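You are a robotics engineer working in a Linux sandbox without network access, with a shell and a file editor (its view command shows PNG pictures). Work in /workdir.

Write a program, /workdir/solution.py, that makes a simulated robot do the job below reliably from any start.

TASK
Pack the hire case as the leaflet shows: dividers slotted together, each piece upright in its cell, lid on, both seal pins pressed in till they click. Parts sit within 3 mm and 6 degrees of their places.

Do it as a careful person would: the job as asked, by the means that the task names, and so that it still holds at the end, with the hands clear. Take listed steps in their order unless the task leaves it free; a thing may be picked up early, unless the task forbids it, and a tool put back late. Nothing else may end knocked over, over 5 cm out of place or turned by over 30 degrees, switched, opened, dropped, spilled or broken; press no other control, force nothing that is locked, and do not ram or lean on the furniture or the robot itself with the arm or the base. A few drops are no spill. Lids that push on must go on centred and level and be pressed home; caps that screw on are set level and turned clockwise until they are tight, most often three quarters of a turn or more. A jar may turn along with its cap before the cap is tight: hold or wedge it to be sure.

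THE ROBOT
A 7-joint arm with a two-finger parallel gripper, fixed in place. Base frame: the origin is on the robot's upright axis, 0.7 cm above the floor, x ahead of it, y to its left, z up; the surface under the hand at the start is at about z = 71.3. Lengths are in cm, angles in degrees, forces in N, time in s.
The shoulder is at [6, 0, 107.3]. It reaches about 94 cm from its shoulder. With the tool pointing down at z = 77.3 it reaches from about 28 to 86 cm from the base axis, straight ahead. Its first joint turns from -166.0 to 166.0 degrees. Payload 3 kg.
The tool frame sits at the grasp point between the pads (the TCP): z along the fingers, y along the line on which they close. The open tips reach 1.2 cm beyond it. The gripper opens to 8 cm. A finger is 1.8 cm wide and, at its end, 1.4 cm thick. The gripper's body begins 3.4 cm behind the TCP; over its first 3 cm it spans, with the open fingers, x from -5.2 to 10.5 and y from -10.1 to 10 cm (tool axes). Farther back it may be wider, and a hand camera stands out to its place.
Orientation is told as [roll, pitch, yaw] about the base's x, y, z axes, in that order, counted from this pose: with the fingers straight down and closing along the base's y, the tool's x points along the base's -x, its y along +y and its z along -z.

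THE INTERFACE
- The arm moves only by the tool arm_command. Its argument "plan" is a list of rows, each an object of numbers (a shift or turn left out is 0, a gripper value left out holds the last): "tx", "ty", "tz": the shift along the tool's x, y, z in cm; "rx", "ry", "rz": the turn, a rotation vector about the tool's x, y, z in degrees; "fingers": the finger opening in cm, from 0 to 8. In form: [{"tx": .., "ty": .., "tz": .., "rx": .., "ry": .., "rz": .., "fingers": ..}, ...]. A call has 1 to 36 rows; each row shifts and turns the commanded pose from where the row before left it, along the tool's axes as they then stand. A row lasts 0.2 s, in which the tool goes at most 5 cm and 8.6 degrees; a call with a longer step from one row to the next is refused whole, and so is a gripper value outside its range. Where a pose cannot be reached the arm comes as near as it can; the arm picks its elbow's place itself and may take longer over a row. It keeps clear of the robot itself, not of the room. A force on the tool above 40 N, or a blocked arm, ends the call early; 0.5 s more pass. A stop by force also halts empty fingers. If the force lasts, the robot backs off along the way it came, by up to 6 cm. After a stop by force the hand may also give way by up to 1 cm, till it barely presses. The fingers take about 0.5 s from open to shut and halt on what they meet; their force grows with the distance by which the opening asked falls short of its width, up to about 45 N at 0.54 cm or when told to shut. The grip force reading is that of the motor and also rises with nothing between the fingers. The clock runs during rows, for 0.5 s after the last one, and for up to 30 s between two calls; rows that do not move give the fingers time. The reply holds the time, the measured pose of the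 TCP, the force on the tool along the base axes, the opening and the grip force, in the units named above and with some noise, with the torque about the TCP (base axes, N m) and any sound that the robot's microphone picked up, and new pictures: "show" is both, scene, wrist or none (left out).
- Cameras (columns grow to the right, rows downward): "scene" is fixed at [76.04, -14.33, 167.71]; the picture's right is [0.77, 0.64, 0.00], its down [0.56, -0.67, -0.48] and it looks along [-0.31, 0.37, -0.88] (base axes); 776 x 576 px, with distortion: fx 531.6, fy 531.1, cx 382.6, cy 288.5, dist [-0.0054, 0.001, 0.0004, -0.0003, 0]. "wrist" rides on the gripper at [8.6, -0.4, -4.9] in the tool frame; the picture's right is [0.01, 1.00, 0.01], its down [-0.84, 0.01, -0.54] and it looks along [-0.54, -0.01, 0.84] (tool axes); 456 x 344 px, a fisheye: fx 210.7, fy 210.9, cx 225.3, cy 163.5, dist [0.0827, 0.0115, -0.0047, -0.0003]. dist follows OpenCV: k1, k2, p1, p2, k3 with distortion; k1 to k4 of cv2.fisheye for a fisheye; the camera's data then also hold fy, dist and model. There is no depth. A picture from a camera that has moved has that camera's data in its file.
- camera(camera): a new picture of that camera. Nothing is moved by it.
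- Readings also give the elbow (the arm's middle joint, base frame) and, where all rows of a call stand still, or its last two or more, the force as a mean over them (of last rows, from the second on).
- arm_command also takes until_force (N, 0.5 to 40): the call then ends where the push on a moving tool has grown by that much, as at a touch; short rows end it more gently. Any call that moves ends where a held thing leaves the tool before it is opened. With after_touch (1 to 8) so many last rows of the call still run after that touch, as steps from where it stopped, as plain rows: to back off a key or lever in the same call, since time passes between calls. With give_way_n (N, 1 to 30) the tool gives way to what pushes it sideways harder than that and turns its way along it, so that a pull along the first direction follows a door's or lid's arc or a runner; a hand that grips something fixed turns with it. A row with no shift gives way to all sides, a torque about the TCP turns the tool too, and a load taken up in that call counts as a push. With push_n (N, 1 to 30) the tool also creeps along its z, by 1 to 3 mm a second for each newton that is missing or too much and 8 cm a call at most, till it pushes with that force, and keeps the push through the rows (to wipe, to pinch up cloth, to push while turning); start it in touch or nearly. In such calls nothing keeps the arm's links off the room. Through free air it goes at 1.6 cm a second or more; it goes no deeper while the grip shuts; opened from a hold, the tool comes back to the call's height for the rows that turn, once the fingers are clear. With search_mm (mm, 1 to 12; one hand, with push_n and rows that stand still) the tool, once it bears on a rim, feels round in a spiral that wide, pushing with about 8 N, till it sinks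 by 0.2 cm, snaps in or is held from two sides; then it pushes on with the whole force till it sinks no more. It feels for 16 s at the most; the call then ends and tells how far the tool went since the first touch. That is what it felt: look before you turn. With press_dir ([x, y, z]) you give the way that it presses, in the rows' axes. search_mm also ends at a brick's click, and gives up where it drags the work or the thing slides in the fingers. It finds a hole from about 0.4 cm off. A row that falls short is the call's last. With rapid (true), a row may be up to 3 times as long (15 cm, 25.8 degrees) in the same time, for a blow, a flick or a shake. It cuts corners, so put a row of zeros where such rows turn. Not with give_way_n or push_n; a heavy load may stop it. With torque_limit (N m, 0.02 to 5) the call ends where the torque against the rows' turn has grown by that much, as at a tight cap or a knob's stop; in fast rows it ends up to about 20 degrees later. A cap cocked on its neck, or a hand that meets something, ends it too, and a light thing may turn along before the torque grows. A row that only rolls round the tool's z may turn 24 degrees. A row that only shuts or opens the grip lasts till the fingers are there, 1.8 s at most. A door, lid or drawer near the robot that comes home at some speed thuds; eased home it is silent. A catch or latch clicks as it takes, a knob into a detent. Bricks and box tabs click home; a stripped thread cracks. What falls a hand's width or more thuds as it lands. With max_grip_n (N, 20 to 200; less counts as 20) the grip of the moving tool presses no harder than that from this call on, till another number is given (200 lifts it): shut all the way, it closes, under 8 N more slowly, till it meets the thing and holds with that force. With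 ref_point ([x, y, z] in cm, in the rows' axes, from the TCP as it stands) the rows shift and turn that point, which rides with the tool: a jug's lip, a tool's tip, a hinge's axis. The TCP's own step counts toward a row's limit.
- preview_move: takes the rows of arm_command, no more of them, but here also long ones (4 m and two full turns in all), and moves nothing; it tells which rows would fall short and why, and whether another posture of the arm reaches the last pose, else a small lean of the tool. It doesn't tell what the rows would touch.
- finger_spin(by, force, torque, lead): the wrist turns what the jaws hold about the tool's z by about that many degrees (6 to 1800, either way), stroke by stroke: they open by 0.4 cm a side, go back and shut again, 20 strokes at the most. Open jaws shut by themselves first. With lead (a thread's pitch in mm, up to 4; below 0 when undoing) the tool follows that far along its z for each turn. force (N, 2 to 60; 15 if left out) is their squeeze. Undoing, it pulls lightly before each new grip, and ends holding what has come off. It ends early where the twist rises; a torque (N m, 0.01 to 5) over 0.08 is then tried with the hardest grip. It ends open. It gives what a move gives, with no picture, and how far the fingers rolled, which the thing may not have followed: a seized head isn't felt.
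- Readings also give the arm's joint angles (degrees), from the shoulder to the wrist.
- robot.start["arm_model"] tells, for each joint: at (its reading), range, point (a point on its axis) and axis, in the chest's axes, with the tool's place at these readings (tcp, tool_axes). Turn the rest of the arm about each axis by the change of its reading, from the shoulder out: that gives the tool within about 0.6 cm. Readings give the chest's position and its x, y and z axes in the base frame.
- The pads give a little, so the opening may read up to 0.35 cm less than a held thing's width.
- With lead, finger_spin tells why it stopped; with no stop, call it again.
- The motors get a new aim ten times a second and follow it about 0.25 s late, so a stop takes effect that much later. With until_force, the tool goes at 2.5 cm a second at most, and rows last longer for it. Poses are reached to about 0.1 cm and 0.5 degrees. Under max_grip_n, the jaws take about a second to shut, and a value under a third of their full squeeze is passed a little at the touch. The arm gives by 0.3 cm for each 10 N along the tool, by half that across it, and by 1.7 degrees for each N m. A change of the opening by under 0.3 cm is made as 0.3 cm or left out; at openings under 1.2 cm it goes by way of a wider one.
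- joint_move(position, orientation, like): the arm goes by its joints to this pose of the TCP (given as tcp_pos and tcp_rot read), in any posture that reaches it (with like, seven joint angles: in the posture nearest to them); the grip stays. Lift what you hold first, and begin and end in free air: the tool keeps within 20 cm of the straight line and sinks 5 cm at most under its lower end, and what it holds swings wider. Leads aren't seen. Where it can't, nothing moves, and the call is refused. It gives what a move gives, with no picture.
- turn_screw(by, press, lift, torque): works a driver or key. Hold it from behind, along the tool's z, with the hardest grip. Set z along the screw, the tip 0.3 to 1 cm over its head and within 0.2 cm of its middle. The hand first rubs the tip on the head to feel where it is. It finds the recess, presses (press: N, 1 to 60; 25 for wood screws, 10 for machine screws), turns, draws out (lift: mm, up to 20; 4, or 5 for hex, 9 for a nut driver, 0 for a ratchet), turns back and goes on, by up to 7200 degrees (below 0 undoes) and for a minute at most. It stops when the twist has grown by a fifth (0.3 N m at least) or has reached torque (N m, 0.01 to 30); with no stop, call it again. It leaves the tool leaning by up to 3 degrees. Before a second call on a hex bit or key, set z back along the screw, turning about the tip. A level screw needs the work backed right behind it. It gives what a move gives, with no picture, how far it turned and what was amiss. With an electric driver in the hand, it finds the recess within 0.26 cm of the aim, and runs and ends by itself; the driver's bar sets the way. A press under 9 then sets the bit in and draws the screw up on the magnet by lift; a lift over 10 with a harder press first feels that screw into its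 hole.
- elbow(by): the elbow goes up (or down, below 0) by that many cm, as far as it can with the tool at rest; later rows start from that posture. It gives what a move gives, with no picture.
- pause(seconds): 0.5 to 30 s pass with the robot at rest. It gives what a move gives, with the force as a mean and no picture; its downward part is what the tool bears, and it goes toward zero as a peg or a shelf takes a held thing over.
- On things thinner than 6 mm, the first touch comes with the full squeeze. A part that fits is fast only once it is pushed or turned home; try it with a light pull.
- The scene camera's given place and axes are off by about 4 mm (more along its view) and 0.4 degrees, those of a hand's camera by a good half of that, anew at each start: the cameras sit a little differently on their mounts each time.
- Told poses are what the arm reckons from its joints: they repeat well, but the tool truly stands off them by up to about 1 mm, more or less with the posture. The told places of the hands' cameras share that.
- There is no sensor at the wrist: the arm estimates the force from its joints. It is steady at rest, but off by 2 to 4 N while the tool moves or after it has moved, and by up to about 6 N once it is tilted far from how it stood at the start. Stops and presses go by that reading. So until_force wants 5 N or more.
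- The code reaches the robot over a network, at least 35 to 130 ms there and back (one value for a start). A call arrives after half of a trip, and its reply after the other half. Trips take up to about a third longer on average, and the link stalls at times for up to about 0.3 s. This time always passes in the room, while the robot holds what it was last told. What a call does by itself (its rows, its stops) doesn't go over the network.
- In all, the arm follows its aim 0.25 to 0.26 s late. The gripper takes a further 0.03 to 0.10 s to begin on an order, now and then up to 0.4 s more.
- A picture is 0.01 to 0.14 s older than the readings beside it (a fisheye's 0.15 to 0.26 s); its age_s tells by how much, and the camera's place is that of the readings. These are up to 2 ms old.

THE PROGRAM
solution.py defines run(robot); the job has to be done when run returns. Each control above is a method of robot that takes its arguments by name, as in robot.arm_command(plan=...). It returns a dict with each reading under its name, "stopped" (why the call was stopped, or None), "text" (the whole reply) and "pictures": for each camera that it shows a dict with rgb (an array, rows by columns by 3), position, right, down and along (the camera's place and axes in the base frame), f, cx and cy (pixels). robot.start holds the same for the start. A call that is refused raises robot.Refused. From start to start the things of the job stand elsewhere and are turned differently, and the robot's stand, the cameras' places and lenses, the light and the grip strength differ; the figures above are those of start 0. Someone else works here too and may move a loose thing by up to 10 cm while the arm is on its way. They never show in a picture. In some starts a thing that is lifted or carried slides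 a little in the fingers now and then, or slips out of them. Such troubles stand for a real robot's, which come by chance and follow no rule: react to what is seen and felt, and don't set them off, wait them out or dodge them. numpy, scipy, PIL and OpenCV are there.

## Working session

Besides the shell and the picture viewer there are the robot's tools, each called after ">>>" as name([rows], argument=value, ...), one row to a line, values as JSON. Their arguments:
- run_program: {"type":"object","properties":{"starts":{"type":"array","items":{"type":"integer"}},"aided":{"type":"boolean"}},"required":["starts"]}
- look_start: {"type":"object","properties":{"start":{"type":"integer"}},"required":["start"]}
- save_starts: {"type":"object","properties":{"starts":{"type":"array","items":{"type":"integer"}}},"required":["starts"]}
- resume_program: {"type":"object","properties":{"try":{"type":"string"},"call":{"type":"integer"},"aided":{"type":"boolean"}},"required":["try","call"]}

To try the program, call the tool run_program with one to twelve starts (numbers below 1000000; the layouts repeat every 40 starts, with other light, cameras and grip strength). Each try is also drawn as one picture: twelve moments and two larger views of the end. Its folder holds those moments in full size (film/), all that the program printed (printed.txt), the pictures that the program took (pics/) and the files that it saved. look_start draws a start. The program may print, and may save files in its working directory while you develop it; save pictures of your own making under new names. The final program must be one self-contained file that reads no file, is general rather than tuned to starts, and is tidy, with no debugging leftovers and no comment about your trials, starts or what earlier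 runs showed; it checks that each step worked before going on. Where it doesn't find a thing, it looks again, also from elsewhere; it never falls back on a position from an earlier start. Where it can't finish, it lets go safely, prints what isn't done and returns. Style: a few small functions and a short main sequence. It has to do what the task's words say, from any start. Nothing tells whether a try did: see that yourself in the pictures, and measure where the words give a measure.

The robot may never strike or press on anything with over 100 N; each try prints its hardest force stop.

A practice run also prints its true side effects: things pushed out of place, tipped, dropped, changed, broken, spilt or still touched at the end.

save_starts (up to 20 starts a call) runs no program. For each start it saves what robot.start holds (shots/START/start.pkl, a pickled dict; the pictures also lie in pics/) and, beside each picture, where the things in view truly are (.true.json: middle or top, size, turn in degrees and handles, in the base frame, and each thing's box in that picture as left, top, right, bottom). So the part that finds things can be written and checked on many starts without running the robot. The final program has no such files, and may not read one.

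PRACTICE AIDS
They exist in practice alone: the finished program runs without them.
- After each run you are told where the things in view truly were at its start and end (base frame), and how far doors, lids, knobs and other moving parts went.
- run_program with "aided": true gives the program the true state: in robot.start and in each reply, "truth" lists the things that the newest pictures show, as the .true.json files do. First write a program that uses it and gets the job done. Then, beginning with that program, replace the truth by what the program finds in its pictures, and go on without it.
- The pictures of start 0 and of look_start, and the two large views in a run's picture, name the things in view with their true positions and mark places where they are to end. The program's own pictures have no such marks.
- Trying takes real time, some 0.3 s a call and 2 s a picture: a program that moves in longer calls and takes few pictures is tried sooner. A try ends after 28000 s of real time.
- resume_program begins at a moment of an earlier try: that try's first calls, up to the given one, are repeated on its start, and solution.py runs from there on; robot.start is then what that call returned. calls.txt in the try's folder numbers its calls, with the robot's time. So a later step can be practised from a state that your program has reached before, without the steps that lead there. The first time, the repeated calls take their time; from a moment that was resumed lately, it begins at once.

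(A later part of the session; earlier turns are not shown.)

>>> run_program(starts=[158,159,162,163], aided=true)

```text
start 158: the program ran to its end; ended at 1673 s after 529 calls; force stops 0; side effects: none; picture: runs/064_start158/film.png
truly, at the start (base frame, cm): long divider middle [16.9, 54.3, 73.6], turned 136.0 degrees; long divider middle [18.6, 56.2, 73.6], turned 136.0 degrees; short divider middle [11.6, 48.8, 73.6], turned 136.0 degrees; short divider middle [13.4, 50.7, 73.6], turned 136.0 degrees; short divider middle [15.1, 52.5, 73.6], turned 136.0 degrees; shot glass middle [78.2, 23.6, 74.7], turned -32.0 degrees; shot glass middle [66.1, 19.1, 74.7], turned -141.0 degrees; shot glass middle [41.6, 15.1, 74.4], turned 160.0 degrees; shot glass middle [64.1, 44.7, 74.1], turned 94.0 degrees; votive glass middle [54.3, 9.4, 74.6], turned 33.0 degrees; votive glass middle [68.9, 5.3, 74.0], turned 50.0 degrees; votive glass middle [73.7, 10.1, 74.0], turned 143.0 degrees; votive glass middle [70.5, 25.5, 74.6], turned 2.0 degrees; sauce pot middle [61.4, -2.0, 73.9], turned -150.0 degrees; sauce pot middle [54.3, 23.1, 74.5], turned -82.0 degrees; sauce pot middle [83.8, 26.2, 73.9], turned 5.0 degrees
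truly, at the end (base frame, cm): long divider middle [48.1, 44.2, 74.0], turned 137.0 degrees; long divider middle [44.2, 39.9, 74.0], turned 137.0 degrees; short divider middle [46.2, 42.1, 74.0], turned 47.0 degrees; short divider middle [41.9, 46.1, 74.0], turned 48.0 degrees; short divider middle [50.4, 38.1, 74.0], turned 48.0 degrees; shot glass middle [39.8, 39.9, 75.0], turned 25.0 degrees; shot glass middle [44.3, 35.7, 75.0], turned -40.0 degrees; shot glass middle [52.3, 44.4, 75.0], turned 177.0 degrees; shot glass middle [48.1, 48.3, 75.0], turned 112.0 degrees; votive glass middle [39.8, 48.0, 74.9], turned 66.0 degrees; votive glass middle [44.1, 44.0, 74.9], turned 97.0 degrees; votive glass middle [48.3, 40.0, 74.9], turned 175.0 degrees; votive glass middle [52.6, 36.0, 74.9], turned 48.0 degrees; sauce pot middle [61.4, -2.0, 73.9], turned -150.0 degrees; sauce pot middle [54.3, 23.1, 74.5], turned -82.0 degrees; sauce pot middle [83.8, 26.2, 73.9], turned 5.0 degrees
cpu 194 calls 530 pics 282

start 159: the program ran to its end; ended at 3430 s after 936 calls; force stops 0; side effects: none; picture: runs/064_start159/film.png
truly, at the start (base frame, cm): long divider middle [5.5, 55.8, 73.8], turned 141.0 degrees; long divider middle [7.1, 57.8, 73.8], turned 141.0 degrees; short divider middle [0.6, 49.8, 73.8], turned 141.0 degrees; short divider middle [2.2, 51.8, 73.8], turned 141.0 degrees; short divider middle [3.9, 53.8, 73.8], turned 141.0 degrees; shot glass middle [67.3, 6.2, 74.3], turned 66.0 degrees; shot glass middle [31.6, 21.4, 74.7], turned 118.0 degrees; shot glass middle [70.9, 36.9, 74.6], turned -40.0 degrees; shot glass middle [77.2, 31.4, 74.6], turned 154.0 degrees; votive glass middle [69.2, 19.6, 74.2], turned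 19.0 degrees; votive glass middle [30.2, 34.2, 74.8], turned 126.0 degrees; votive glass middle [50.2, 14.8, 74.8], turned 77.0 degrees; votive glass middle [60.7, 44.1, 74.6], turned 4.0 degrees; sauce pot middle [59.8, 25.0, 74.7], turned -22.0 degrees; sauce pot middle [38.5, 15.5, 74.4], turned -125.0 degrees; sauce pot middle [61.9, 30.6, 74.7], turned 114.0 degrees
truly, at the end (base frame, cm): long divider middle [38.2, 48.2, 74.2], turned 141.0 degrees; long divider middle [34.4, 43.7, 74.2], turned 141.0 degrees; short divider middle [36.3, 46.0, 74.2], turned 49.0 degrees; short divider middle [31.7, 49.6, 74.2], turned 49.0 degrees; short divider middle [40.9, 42.2, 74.2], turned 49.0 degrees; shot glass middle [35.0, 39.4, 75.3], turned 67.0 degrees; shot glass middle [42.5, 48.8, 75.3], turned 155.0 degrees; shot glass middle [30.4, 43.2, 75.3], turned -82.0 degrees; shot glass middle [37.8, 52.4, 75.3], turned -151.0 degrees; votive glass middle [29.4, 51.4, 75.2], turned 55.0 degrees; votive glass middle [43.3, 40.5, 75.2], turned 148.0 degrees; votive glass middle [34.1, 47.8, 75.2], turned 115.0 degrees; votive glass middle [39.0, 44.2, 75.2], turned 16.0 degrees; sauce pot middle [59.8, 25.0, 74.7], turned -22.0 degrees; sauce pot middle [38.5, 15.4, 74.4], turned -125.0 degrees; sauce pot middle [61.9, 30.6, 74.7], turned 114.0 degrees
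cpu 388 calls 937 pics 569

start 162: the program ran to its end; ended at 4126 s after 1019 calls; force stops 0; side effects: none; picture: runs/064_start162/film.png
truly, at the start (base frame, cm): long divider middle [17.8, 44.6, 74.3], turned 130.0 degrees; long divider middle [19.8, 46.3, 74.3], turned 130.0 degrees; short divider middle [13.6, 38.6, 74.3], turned 133.0 degrees; short divider middle [13.9, 41.3, 74.3], turned 130.0 degrees; short divider middle [15.8, 43.0, 74.3], turned 130.0 degrees; shot glass middle [44.8, 7.0, 75.3], turned -14.0 degrees; shot glass middle [59.5, 35.4, 75.0], turned -49.0 degrees; shot glass middle [67.1, 26.5, 75.0], turned -80.0 degrees; shot glass middle [69.3, 2.4, 75.3], turned 77.0 degrees; votive glass middle [45.6, -5.7, 75.0], turned -16.0 degrees; votive glass middle [61.6, 16.2, 75.2], turned -75.0 degrees; votive glass middle [37.6, 7.3, 75.2], turned -137.0 degrees; votive glass middle [76.3, -2.7, 74.7], turned 136.0 degrees; sauce pot middle [58.1, -16.2, 74.6], turned 156.0 degrees; sauce pot middle [61.0, 0.0, 75.1], turned 82.0 degrees; sauce pot middle [80.1, 10.8, 74.9], turned -31.0 degrees
truly, at the end (base frame, cm): long divider middle [43.7, 26.9, 74.7], turned 130.0 degrees; long divider middle [48.1, 30.8, 74.7], turned 130.0 degrees; short divider middle [49.7, 24.3, 74.7], turned 42.0 degrees; short divider middle [42.1, 33.4, 74.7], turned 42.0 degrees; short divider middle [45.9, 28.8, 74.7], turned 42.0 degrees; shot glass middle [48.6, 34.9, 75.7], turned 18.0 degrees; shot glass middle [47.0, 15.8, 79.8], turned -50.0 degrees; shot glass middle [52.4, 30.4, 75.7], turned -57.0 degrees; shot glass middle [39.5, 27.3, 75.7], turned -49.0 degrees; votive glass middle [40.3, 35.7,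 75.6], turned 35.0 degrees; votive glass middle [44.1, 31.1, 75.6], turned -35.0 degrees; votive glass middle [51.2, 21.9, 75.6], turned -106.0 degrees; votive glass middle [47.9, 26.5, 75.6], turned -123.0 degrees; sauce pot middle [58.1, -16.2, 74.6], turned 156.0 degrees; sauce pot middle [61.0, 0.0, 75.1], turned 82.0 degrees; sauce pot middle [80.1, 10.8, 74.9], turned -31.0 degrees
cpu 522 calls 1020 pics 693

start 163: the program ran to its end; ended at 3477 s after 863 calls; force stops 0; side effects: none; picture: runs/064_start163/film.png
truly, at the start (base frame, cm): long divider middle [9.3, 52.1, 74.0], turned 136.0 degrees; long divider middle [11.2, 54.0, 74.0], turned 136.0 degrees; short divider middle [3.7, 46.3, 74.0], turned 136.0 degrees; short divider middle [5.5, 48.2, 74.0], turned 136.0 degrees; short divider middle [7.4, 50.1, 74.0], turned 136.0 degrees; shot glass middle [43.4, 14.4, 75.1], turned -24.0 degrees; shot glass middle [54.1, 23.2, 75.1], turned 179.0 degrees; shot glass middle [55.6, -0.3, 75.1], turned 34.0 degrees; shot glass middle [53.9, 13.0, 75.1], turned -144.0 degrees; votive glass middle [60.9, 22.1, 75.0], turned 119.0 degrees; votive glass middle [51.0, -0.5, 75.0], turned -123.0 degrees; votive glass middle [59.0, 36.7, 75.0], turned 39.0 degrees; votive glass middle [60.0, 29.0, 75.0], turned -19.0 degrees; sauce pot middle [50.1, 5.5, 74.9], turned -20.0 degrees; sauce pot middle [66.6, 4.5, 74.7], turned 42.0 degrees; sauce pot middle [31.9, 21.1, 74.9], turned 5.0 degrees
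truly, at the end (base frame, cm): long divider middle [42.6, 40.7, 74.4], turned 135.0 degrees; long divider middle [38.1, 36.4, 74.4], turned 135.0 degrees; short divider middle [40.3, 38.6, 74.4], turned 43.0 degrees; short divider middle [35.9, 42.9, 74.4], turned 43.0 degrees; short divider middle [44.7, 34.2, 74.4], turned 43.0 degrees; shot glass middle [33.8, 36.3, 75.5], turned 23.0 degrees; shot glass middle [46.9, 40.9, 75.5], turned -165.0 degrees; shot glass middle [50.8, 27.5, 78.5], turned 34.0 degrees; shot glass middle [42.4, 45.2, 75.5], turned 156.0 degrees; votive glass middle [42.5, 36.5, 75.4], turned -180.0 degrees; votive glass middle [47.0, 32.0, 75.4], turned -2.0 degrees; votive glass middle [38.1, 40.9, 75.4], turned 85.0 degrees; votive glass middle [33.7, 45.0, 75.4], turned -4.0 degrees; sauce pot middle [50.1, 5.5, 74.9], turned -20.0 degrees; sauce pot middle [66.6, 4.4, 74.7], turned 42.0 degrees; sauce pot middle [31.9, 21.1, 74.9], turned 5.0 degrees
cpu 430 calls 864 pics 601
```

```bash
cd /workdir && ls runs | tail -20 && wc -l src/*.py
```

```text
061_start20
061_start29
061_start30
062_start152
062_start153
062_start154
062_start155
062_start156
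062_start157
062_start158
062_start159
062_start160
062_start161
062_start162
062_start163
063_start156
064_start158
064_start159
064_start162
064_start163
   411 src/a_base.py
   159 src/a_fit.py
   119 src/b_case.py
   249 src/c_cups.py
   213 src/d_parts.py
   353 src/e_bench.py
    89 src/f_case.py
   318 src/g_dividers.py
   269 src/h_cups.py
    59 src/i_lid.py
   182 src/j_pins.py
    47 src/z_main.py
  2468 total
```

```bash
cd /workdir && for r in runs/064_start162 runs/064_start163; do echo == $r; grep -n "DROP\|TRUE\|perched\|TROUBLE\|Stopped\|packed" $r/out.txt | cut -c1-220 | head -40; done
```

```text
== runs/064_start162
55:[269] DROP shot glass 8.7 -0.2
56:[270] TRUE [9.95 0.97 8.33] 50
57:[270] TROUBLE let go for practice
87:[344]   perched [9.17 0.2  9.19] 0 0.39 0.17
104:[417] DROP shot glass 10.6 -7.4
105:[418] TRUE [10.64 -7.6   7.43] 0
106:[418] TRUE [8.   6.51 3.33] 0
107:[418] TROUBLE let go for practice
162:[576] TROUBLE no shot glass is to be seen
194:[661] TROUBLE no shot glass is to be seen
220:[732] TROUBLE no shot glass is to be seen
248:[809] TROUBLE no shot glass is to be seen
273:[878] TROUBLE no shot glass is to be seen
297:[945] TROUBLE no shot glass is to be seen
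323:[1016] TROUBLE no shot glass is to be seen
325:[1018] Stopped because no shot glass is to be seen. Not done: pieces, lid, seal pins.
== runs/064_start163
53:[269] DROP shot glass -1.0 2.6
54:[270] TRUE [-3.97  6.56  3.47] 0
55:[270] TROUBLE let go for practice
69:[332] DROP shot glass 10.6 -5.7
70:[333] TRUE [10.09 -5.73  3.47] 0
71:[333] TROUBLE let go for practice
100:[421] DROP shot glass 14.6 -0.6
101:[422] TRUE [15.32 -0.5   6.47] 0
102:[422] TROUBLE let go for practice
128:[495] TROUBLE no shot glass is to be seen
155:[569] TROUBLE no shot glass is to be seen
182:[644] TROUBLE no shot glass is to be seen
210:[723] TROUBLE no shot glass is to be seen
234:[791] TROUBLE no shot glass is to be seen
260:[860] TROUBLE no shot glass is to be seen
262:[862] Stopped because no shot glass is to be seen. Not done: pieces, lid, seal pins.
```

```bash
cd /workdir && cat src/a_base.py src/a_fit.py
```

```text
"""Packs the hire case: dividers, twelve pieces, the lid and both seal pins.

Lengths are in cm and angles in degrees. The parts' sizes are nominal ones; they are
multiplied by a scale that is measured on the case.
"""
from contextlib import suppress
from dataclasses import dataclass, field, replace
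from functools import cached_property, partial
from itertools import chain, islice, product

import cv2
import numpy as np
from scipy import ndimage
from scipy.optimize import least_squares
from scipy.spatial.transform import Rotation

X, Y, Z = np.eye(3)

# The robot.
DOWN = np.diag([-1.0, 1.0, -1.0])
SHOULDER = np.array([6.0, 0.0, 107.3])
WRIST_BEHIND, WRIST_ASIDE, WRIST_REACH = 20.7, 8.8, (21.5, 71.5)
YAW_RANGE = (-95.0, 185.0)      # in which the hand turns easily, against the arm's heading
TIP, FINGER_WIDTH, FINGER_THICKNESS = 1.2, 1.8, 1.4
ROUGH_WORK_HEIGHT = 72.5        # only where the search begins

# The parts. The case's frame lies on the mat under its middle, with x along the case.
MAT_SIZE, MAT_THICKNESS = np.array([84.8, 33.6]), 0.6
CELL, WALL, FLOOR = 6.0, 0.3, 0.4
RIM = np.array([12.15, 9.15, 4.4])
LEDGE = np.array([12.75, 9.75, 3.2])
LUG = np.array([15.8, 1.5, 3.2])
HOLE_X, HOLE_RADIUS = 14.65, 0.4


class Trouble(Exception):
    """A step didn't work out."""


class NoRoom(Trouble):
    """The hand can't get to a thing as it is."""


class OutOfReach(Trouble):
    """The arm can't follow a move in its present posture."""


# ---------------------------------------------------------------- geometry

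def unit(v):
    return v / np.maximum(np.linalg.norm(v, axis=-1, keepdims=True), 1e-9)


def norm(v):
    return np.linalg.norm(v, axis=-1)


def flat(v):
    return v * [1.0, 1.0, 0.0]


def turn(vector):
    """The matrix of a rotation vector."""
    return cv2.Rodrigues(np.radians(np.asarray(vector, float)))[0]


def turn_vector(matrix):
    return Rotation.from_matrix(matrix).as_rotvec(degrees=True)


def swing(a, b):
    """The shortest rotation vector that takes direction a to direction b."""
    axis = np.cross(a, b)
    return unit(axis) * np.degrees(np.arctan2(norm(axis), a @ b))


def heading(v):
    return np.degrees(np.arctan2(v[1], v[0]))


def towards(yaw):
    return turn(yaw * Z)[:, 0]


def wrap(angle, period=360.0):
    return (angle + period / 2) % period - period / 2


@dataclass
class Pose:
    """A place and axes; pose @ pose composes, pose(points) maps points out of the frame."""
    p: np.ndarray
    R: np.ndarray = field(default_factory=lambda: np.eye(3))

    def __call__(self, points):
        return self.p + np.asarray(points) @ self.R.swapaxes(-1, -2)

    def __matmul__(self, other):
        return Pose(self(other.p), self.R @ other.R)

    def local(self, points):
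        return (points - self.p) @ self.R

    def inverse(self):
        return Pose(-self.p @ self.R, self.R.T)

    def shifted(self, by):
        return Pose(self.p + by, self.R)

    def nudged(self, step):
        """Shifted by step[:3] and turned by step[3:6], in its own axes."""
        return self @ Pose(np.asarray(step[:3], float), turn(step[3:6]))

    def step_to(self, other):
        """The step by which this pose is nudged to the other."""
        return np.r_[self.local(other.p), turn_vector(self.R.T @ other.R)]

    @property
    def yaw(self):
        return heading(self.R[:, 0])


def grid(xs, ys, z=0.0):
    """Points on a level plane, as rows (y) by columns (x) by 3."""
    x, y = np.meshgrid(xs, ys)
    return np.stack([x, y, np.full(x.shape, z)], -1)


# ---------------------------------------------------------------- pictures

def sample(image, pixels):
    """The image's values at pixels of any shape, interpolated."""
    spots = pixels.reshape(-1, 2).astype(np.float32)
    padded = np.pad(spots, ((0, -len(spots) % 512 or 512), (0, 0))).reshape(-1, 512, 2)
    values = cv2.remap(image, padded, None, cv2.INTER_LINEAR, borderMode=cv2.BORDER_REPLICATE)
    values = values.reshape((-1,) + image.shape[2:])[:len(spots)]
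    return values.reshape(pixels.shape[:-1] + image.shape[2:])


def thin_lines(image):
    """How far narrow bright marks stand out from what is round them."""
    return cv2.morphologyEx(image, cv2.MORPH_TOPHAT, np.ones((9, 9)))


class View:
    """A picture with its camera. Colours are logarithms, so that light only adds to them."""

    def __init__(self, picture, mount=None, tool=None, opening=None):
        self.data, self.tool = picture, tool
        self.mount = np.zeros(6) if mount is None else mount
        axes = np.array([picture["right"], picture["down"], picture["along"]]).T
        self.told = Pose(np.array(picture["position"]), Rotation.from_matrix(axes).as_matrix())
        self.colour = cv2.GaussianBlur(np.log(picture["rgb"].astype(np.float32) + 12), (0, 0), 0.6)
        self.clear = self._clear_pixels(opening)
        self.usual = np.median(self.colour[self.clear > 0], 0)

    @property
    def camera(self):
        return self.told.nudged(self.mount)

    @cached_property
    def grain(self):
        """The direction of the edge at each pixel, however faint it is, as a vector at twice its normal's angle."""
        dx, dy = (cv2.Scharr(self.colour @ LIGHT, -1, *order) for order in ((1, 0), (0, 1)))
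        tensor = cv2.GaussianBlur(np.dstack([dx * dx - dy * dy, 2 * dx * dy, dx * dx + dy * dy]), (0, 0), 0.7)
        return tensor[..., :2] / (tensor[..., 2:] + 2 * np.median(tensor[self.clear > 0, 2]) + 1e-9)

    def project(self, points):
        x, y, z = np.moveaxis(self.camera.local(points), -1, 0)
        data, k = self.data, self.data["dist"]
        r = np.hypot(x, y) + 1e-9
        if data["model"] == "fisheye":
            t = np.minimum(np.arctan2(r, z), 1.5)
            gain = t * np.polyval([k[3], k[2], k[1], k[0], 1], t * t) / r
        else:
            t = np.minimum(r / np.maximum(z, 1e-3), 1.5)
            gain = t * np.polyval([k[4], k[1], k[0], 1], t * t) / r
        return np.stack([data["f"] * gain * x + data["cx"], data["fy"] * gain * y + data["cy"]], -1)

    def shows(self, pixels):
        return sample(self.clear, pixels) > 0.99

    def blot(self, mask, points):
        """Zeroes the mask where the convex hull of the points appears."""
        hull = cv2.convexHull(np.round(self.project(points)).astype(np.int32))
        cv2.fillConvexPoly(mask, hull, 0)

    def _clear_pixels(self, opening):
        """1 where the picture shows the room: not its border, its black corners or the hand."""
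        dark = cv2.blur(self.data["rgb"].max(2), (5, 5)) < 12
        patches = ndimage.label(dark)[0]
        corners = patches[[0, 0, -1, -1], [0, -1, 0, -1]]
        mask = np.float32(~(dark & np.isin(patches, corners)))
        if self.tool is not None:
            for solid in hand_solids(opening):
                self.blot(mask, self.tool(solid))
        return cv2.erode(mask, np.ones((9, 9)), borderValue=0)


def box_corners(xs, ys, zs):
    return np.array(list(product(xs, ys, zs)), float)


def hand_solids(opening):
    """Convex pieces of the fingers and of the palm, in the tool's frame."""
    solids = [box_corners((-2.4, 2.4), (y, y + 2), (-3.4, -7)) for y in range(-10, 10, 2)]
    for side in (-1, 1):
        inner = opening / 2 - 0.1
        tip = box_corners((-1, 1), side * (inner + np.array([0, 1.7])), (TIP, -0.9))
        root = box_corners((-1.2, 1.2), side * (inner + np.array([0, 2.9])), (-2.4, -3.8))
        solids += [tip, np.vstack([tip[1::2], root])]
    return solids


# ---------------------------------------------------------------- the arm

def hand(yaw, pitch=0.0):
    """The tool's axes with the camera facing yaw; pitch raises the camera's side."""
    return turn(yaw * Z) @ turn(pitch * Y) @ DOWN


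def outward(point):
    return heading(point - SHOULDER)


def polar(pose):
    """A tool pose as heading, radius, height, the hand's own yaw and its lean."""
    azimuth = outward(pose.p)
    axes = turn(-azimuth * Z) @ pose.R
    lean = swing(-Z, axes[:, 2])
    middle = np.mean(YAW_RANGE)
    yaw = wrap(heading(-(turn(-lean) @ axes)[:, 0]) - middle) + middle
    return np.array([azimuth, norm(flat(pose.p - SHOULDER)), pose.p[2], yaw, *lean[:2]])


def from_polar(values):
    azimuth, radius, height, yaw, *lean = values
    return Pose(flat(SHOULDER) + radius * towards(azimuth) + height * Z,
                turn(azimuth * Z) @ turn([*lean, 0]) @ hand(yaw))


def stretch(pose):
    """The distance from the shoulder to the wrist."""
    along = pose.R[:, 2]
    behind = pose.p - WRIST_BEHIND * along - SHOULDER
    return norm(behind - WRIST_ASIDE * unit(behind - (behind @ along) * along))


def forearm(pose, aside=0.0):
    """Roughly the forearm's axes: x along it and z upward."""
    return turn((outward(pose.p) + aside) * Z) @ turn((105 - 1.1 * stretch(pose)) * Y)


def strain(pose):
    """How awkward a pose is for the arm: 0 in the middle of its ranges, infinite beyond them."""
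    yaw, length = polar(pose)[3], stretch(pose)
    if not WRIST_REACH[0] < length < WRIST_REACH[1]:
        return np.inf
    overturned = max(YAW_RANGE[0] - yaw, yaw - YAW_RANGE[1], 0)
    bent_back = max(pose.R[:, 2] @ forearm(pose)[:, 2] + 0.15, 0)
    folded = max(26 - length, 0)
    return overturned / 10 + 2.5 * bent_back + folded / 3 + abs(yaw - np.mean(YAW_RANGE)) / 400


def within_reach(pose):
    """The pose, moved towards or away from the robot as far as the arm's length asks."""
    out = towards(outward(pose.p))
    for _ in range(60):
        excess = stretch(pose) - np.clip(stretch(pose), *WRIST_REACH)
        if abs(excess) < 0.01:
            break
        pose = pose.shifted(-excess * out)
    return pose


def straight(start, end, step):
    """Poses along a straight line, one for each row."""
    spin = turn_vector(start.R.T @ end.R)
    count = int(max(norm(end.p - start.p) / step, norm(spin) / min(8.0, 8 * step))) + 1
    return [Pose(start.p + t * (end.p - start.p), start.R @ turn(t * spin))
            for t in np.arange(1, count + 1) / count]


def sweep(start, end):
    """Poses on an arc round the robot, on which the last joint stays in its range."""
    a, b = polar(start), polar(end)
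    change = b - a
    way = norm([np.radians(change[0]) * max(a[1], b[1]), change[1], change[2]])
    spin = abs(change[0] + change[3]) + norm(change[4:])
    count = int(max(way / 4.4, spin / 7.8)) + 1
    knots = [within_reach(from_polar(a + change * i / count)) for i in range(1, count)]
    return [pose for p, q in zip([start] + knots, knots + [end]) for pose in straight(p, q, 4.9)]


def rows_through(poses):
    names = ("tx", "ty", "tz", "rx", "ry", "rz")
    return [dict(zip(names, a.step_to(b).tolist())) for a, b in zip(poses, poses[1:])]


def squeeze(width):
    """The opening to ask for in order to hold a thing of this width."""
    return max(0.4 * width - 0.1, 0.03)


class Arm:
    """Moves the tool by absolute poses and keeps the latest readings."""

    def __init__(self, robot):
        self.robot = robot
        self.mount = np.zeros(6)        # correction of the hand camera's told pose
        self._read(robot.start)
        self.aim = self.pose
        self.eye = self.pose.local(np.array(robot.start["pictures"]["wrist"]["position"]))

    def _read(self, reply):
        self.reply, self.opening, self.force = reply, reply["width"], np.array(reply["ft_force"])
        turned = Rotation.from_euler("xyz", reply["tcp_rot"], degrees=True).as_matrix()
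        self.pose = Pose(np.array(reply["tcp_pos"], float), turned @ DOWN)

    def _command(self, name, **arguments):
        try:
            self._read(getattr(self.robot, name)(**arguments))
        except self.robot.Refused as refusal:
            raise Trouble(str(refusal)) from refusal

    def view(self):
        return View(self.reply["pictures"]["wrist"], self.mount, self.pose, self.opening)

    def follow(self, poses, fingers=None, show="none", until_force=None):
        """Runs through the poses. Returns False where a touch, as asked for, ended that early."""
        guard = {"until_force": until_force} if until_force else {}
        for first in range(0, len(poses), 36):
            start, part = self.aim, poses[first:first + 36]
            rows = rows_through([start] + part)
            if fingers is not None:
                rows[0]["fingers"] = float(np.clip(fingers, 0, 8))
            self._command("arm_command", plan=rows, show="none" if poses[first + 36:] else show, **guard)
            self.aim = part[-1]
            if "as much as was asked" in (self.reply["stopped"] or ""):
                way = unit(self.aim.p - start.p)
                nearest = min([start] + part, key=lambda pose: norm(pose.step_to(self.pose)))
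                self.aim = nearest.shifted((self.pose.p - nearest.p) @ way * way)
                return False
            self._check_stop()
        return True

    def trim(self):
        """Draws the reckoned aim towards the measured pose; for an arm at rest in free air."""
        error = self.aim.step_to(self.pose)
        self.aim = self.aim.nudged(error if norm(error[:3]) > 0.3 or norm(error[3:]) > 1 else 0.3 * error)

    def grip(self, *openings):
        """Moves the fingers through the openings, one for each row."""
        rows = [{"fingers": float(min(opening, 8))} for opening in openings + openings[-1:] * 2]
        self._command("arm_command", plan=rows)
        self._check_stop()

    def close_on(self, width):
        """Comes up to a thing of this width before squeezing it, so that the pads don't strike it."""
        near = width + 0.05
        squeezes = np.arange(near, max(squeeze(width) + 0.3, near - 1), -0.32)
        self.grip(*np.arange(near, self.opening - 0.3, 0.6)[::-1], near, *squeezes, squeeze(width))

    def _check_stop(self):
        if self.reply["stopped"] or "out of reach" in self.reply["text"]:
            self.aim = self.pose
            raise Trouble(self.reply["stopped"]) if self.reply["stopped"] else OutOfReach("a pose is out of reach")

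    def feel(self, pose, force=7, step=0.5):
        """Goes slowly towards the pose. Returns whether it got there without meeting anything."""
        return self.follow(straight(self.aim, pose, step), until_force=force)

    def shift(self, by, step=0.7):
        self.follow(straight(self.aim, self.aim.shifted(by), step))

    def sink(self, depth, force=6, step=0.2):
        """Goes down until it meets something, by the depth at most. Returns whether it did."""
        return not self.feel(self.aim.shifted(-depth * Z), force, step)

    def is_wound_up(self, pose):
        """Whether the upper arm is twisted too far to go to the pose; folding the elbow twists it further."""
        return abs(self.reply["joint angles"][2]) > (30 if stretch(pose) < 28 else 80)

    def unwind(self, pose):
        """Goes to the pose with the elbow over the arm's line again; the hand needs room for that."""
        angles = Rotation.from_matrix(pose.R @ DOWN).as_euler("xyz", degrees=True)
        self._command("joint_move", position=pose.p.tolist(), orientation=angles.tolist(),
                      like=[float(outward(pose.p)), 0, 0, 110, 0, 70, 0])
        self.aim = self.pose

    def route(self, pose, height):
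        """Poses that lead up to the height, across and down to the pose."""
        if norm(flat(pose.p - self.aim.p)) < 1.5 and norm(turn_vector(self.aim.R.T @ pose.R)) < 5:
            return straight(self.aim, pose, 2.5)
        up = within_reach(self.aim.shifted(max(height - self.aim.p[2], 0) * Z))
        over = within_reach(pose.shifted(max(height - pose.p[2], 0) * Z))
        return straight(self.aim, up, 2.5) + sweep(up, over) + straight(over, pose, 2.0)

    def can_follow(self, poses):
        knots = poses[::-(len(poses) // 36 + 1)][::-1]
        with suppress(self.robot.Refused):
            return "would fall short" not in self.robot.preview_move(plan=rows_through([self.aim] + knots))
        return False

    def vantages(self, target, distance, yaw, slant):
        """Poses whose camera looks down on the target, those nearest to the yaw and slant first."""
        for extra, aside, ahead in product((0, 8, -8, 16, -16, 24, 32, 40), (0, 30, -30), (28, 38, 18)):
            facing = outward(target) + yaw + aside
            ray = turn(facing * Z) @ turn(-(slant + extra) * Y) @ -Z
            axes = hand(facing, ahead - slant - extra)
            yield Pose(target - distance * ray - axes @ self.eye, axes)


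# ---------------------------------------------------------------- fitting models to pictures
# An edge is a pair of close points, directed so that the thing lies to its left.

GREEN = np.array([-0.4, 1.0, -0.6], np.float32)
RED = np.array([1.0, -1.0, 0.0], np.float32)
BLUE = np.array([-0.5, -0.5, 1.0], np.float32)
ORANGE = np.array([1.0, -0.5, -0.5], np.float32)
LIGHT = np.full(3, 1 / 3, np.float32)
TAN = LIGHT / 2 + ORANGE


def more(colour):
    """The contrast of a thing that has more of this colour than what is beside it."""
    return lambda steps, zoom: steps @ colour


def differs(steps, zoom):
    """The contrast of a thing of any colour."""
    return norm(steps) / np.sqrt(3)


def stripe(colour, width):
    """The contrast of a narrow face whose middle runs along the edge."""
    def contrast(steps, zoom):
        rise, half = steps @ colour, round(2 * np.clip(width * zoom, 2, 8))
        return np.sqrt(np.roll(rise, half, 1).clip(0) * np.roll(-rise, -half, 1).clip(0))
    return contrast


def edges_along(corners, spacing):
    """Edges at even distances along a chain of points."""
    corners = np.asarray(corners, float)
    way = np.r_[0, np.cumsum(norm(np.diff(corners, axis=0)))]
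    count = max(round(way[-1] / spacing), 1)
    at = (np.arange(count)[:, None] + [0.5, 0.52]) * way[-1] / count
    return np.stack([np.interp(at, way, column) for column in corners.T], -1)


def ring(radius, z=0.0, count=36):
    angles = np.linspace(0, 2 * np.pi, count + 1)
    return np.c_[radius * np.cos(angles), radius * np.sin(angles), np.full(count + 1, z)]


def rectangle(x, y, z):
    return np.array([[x, -y, z], [x, y, z], [-x, y, z], [-x, -y, z], [x, -y, z]])


def both_ends(edges):
    return np.vstack([edges, edges * [-1, -1, 1]])


def silhouette(view, pose, solids, spacing):
    """The edges round the picture of a thing that is made of convex solids."""
    hulls = [solid[cv2.convexHull(np.float32(view.project(pose(solid))), None, True, False)[:, 0]]
             for solid in solids]
    parts = [unhidden(view, pose, edges_along(np.vstack([hull, hull[:1]]), spacing),
                      [pose(other) for other in hulls if other is not hull]) for hull in hulls]
    return np.vstack(parts)


def unhidden(view, pose, edges, solids):
    """Those of a thing's edges that the solids don't cover."""
    mask = np.ones_like(view.clear)
    for solid in solids:
        view.blot(mask, solid)
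    return edges[sample(mask, view.project(pose(edges[:, 0]))) > 0.99]


def edge_pixels(view, edges):
    """Where edges appear, and their normals towards the thing."""
    ends = view.project(edges)
    along = unit(ends[..., 1, :] - ends[..., 0, :])
    return ends[..., 0, :], along[..., ::-1] * [1, -1]


def alignment(view, pixels, normals):
    """From 1 where the picture has edges with these normals to -1 where its edges run across them."""
    return np.real(sample(view.grain, pixels) @ [1, -1j] * (normals @ [1, 1j]) ** 2)


def find_edges(view, edges, contrast, span):
    """The best step in colour within span pixels of each edge: pixels, normals and strengths."""
    pixels, normals = edge_pixels(view, edges)
    offsets = np.arange(-span - 5, span + 5.1, 0.25)
    line = pixels[:, None] + offsets[:, None] * normals[:, None]
    aside = normals[:, None, ::-1] * [1, -1]
    colours = np.mean([sample(view.colour, line + k * aside) for k in (-1, 0, 1)], 0)
    zoom = view.data["f"] * np.sum(1 / norm(edges[:, 0] - view.told.p)) / max(len(edges), 1)
    steps = contrast(ndimage.gaussian_filter1d(colours[:, 6:] - colours[:, :-6], 1.0, axis=1), zoom)
    before, here, after, offsets = steps[:, 16:-18], steps[:, 17:-17], steps[:, 18:-16], offsets[20:-20]
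    peaks = np.where((here >= before) & (here > after), np.maximum(here, 0), 0)
    best = np.arange(len(edges)), np.argmax(np.sqrt(peaks) / (1 + (offsets / span) ** 2), 1)
    bend = np.minimum(before - 2 * here + after, -1e-9)
    found = offsets[best[1]] + np.clip((before - after) / bend, -1, 1)[best] / 8
    return pixels + found[:, None] * normals, normals, peaks[best]


@dataclass
class Fit:
    pose: Pose
    growth: float       # the thing's size against the model's
    support: float      # the share of the edges in view that are where the model has them


def refine(views, pose, model, doubt, spans=(5, 3, 2)):
    """Moves a model until its edges meet those in the pictures.

    model(view, pose) lists (edges, contrast). doubt tells how unsure the start is: three shifts
    and three turns in the thing's axes, then, if wanted, its growth and the hand camera's mount.
    """
    doubt = np.pad(np.array(doubt, float), (0, 13 - len(doubt)))
    spread = np.diag(doubt)[:, doubt > 0]
    mount, first_mount = views[0].mount, views[0].mount.copy()

    def apply(free):
        values = spread @ free
        mount[:] = first_mount + values[7:]
        return pose.nudged(values), 1 + values[6]

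    def misses(free):
        placed, growth = apply(free)
        return np.concatenate([np.sum((view.project(placed(points * growth)) - pixels) * normals, 1)
                               for view, points, pixels, normals in matches])

    def cost(free):
        miss = misses(free) / (0.25 * span)
        return np.r_[np.sign(miss) * np.sqrt(np.log1p(miss ** 2)), free]

    free = np.zeros(spread.shape[1])
    for span in spans:
        (placed, growth), matches, in_view = apply(free), [], 0
        for view in views:
            parts, slack = [], np.clip(20 / norm(view.camera.p - placed.p), 1, 2)
            for edges, contrast in model(view, placed):
                edges = edges[view.shows(view.project(placed(edges[:, 0] * growth)))]
                pixels, normals, strength = find_edges(view, placed(edges * growth), contrast, slack * span)
                parts.append([values[strength > 0.03] for values in (edges[:, 0], pixels, normals / slack)])
                in_view += len(edges)
            matches.append((view, *map(np.vstack, zip(*parts))))
        free = least_squares(cost, free, method="lm", ftol=1e-3).x
    return Fit(*apply(free), np.sum(np.abs(misses(free)) < 0.9) / max(in_view, 12))


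def best_fit(views, guesses, model, doubt, spans):
    return max((refine(views, guess, model, doubt, spans) for guess in guesses), key=lambda fit: fit.support)


def maximise(score, spread, count, rounds):
    """A narrowing random search round zero, for a score of many guesses at once. Returns the best score and guess."""
    random, kept = np.random.default_rng(0), min(count // 10, 20)
    guesses = spread * random.normal(size=(count, len(spread)))
    for share in np.geomspace(0.4, 0.02, rounds):
        scores = score(guesses)
        best = guesses[np.argsort(-scores)[:kept]]
        changes = share * random.normal(size=(12 * kept, len(spread))) * spread
        guesses = np.vstack([best, np.repeat(best, 12, 0) + changes])
    return scores.max(), best[0]
```

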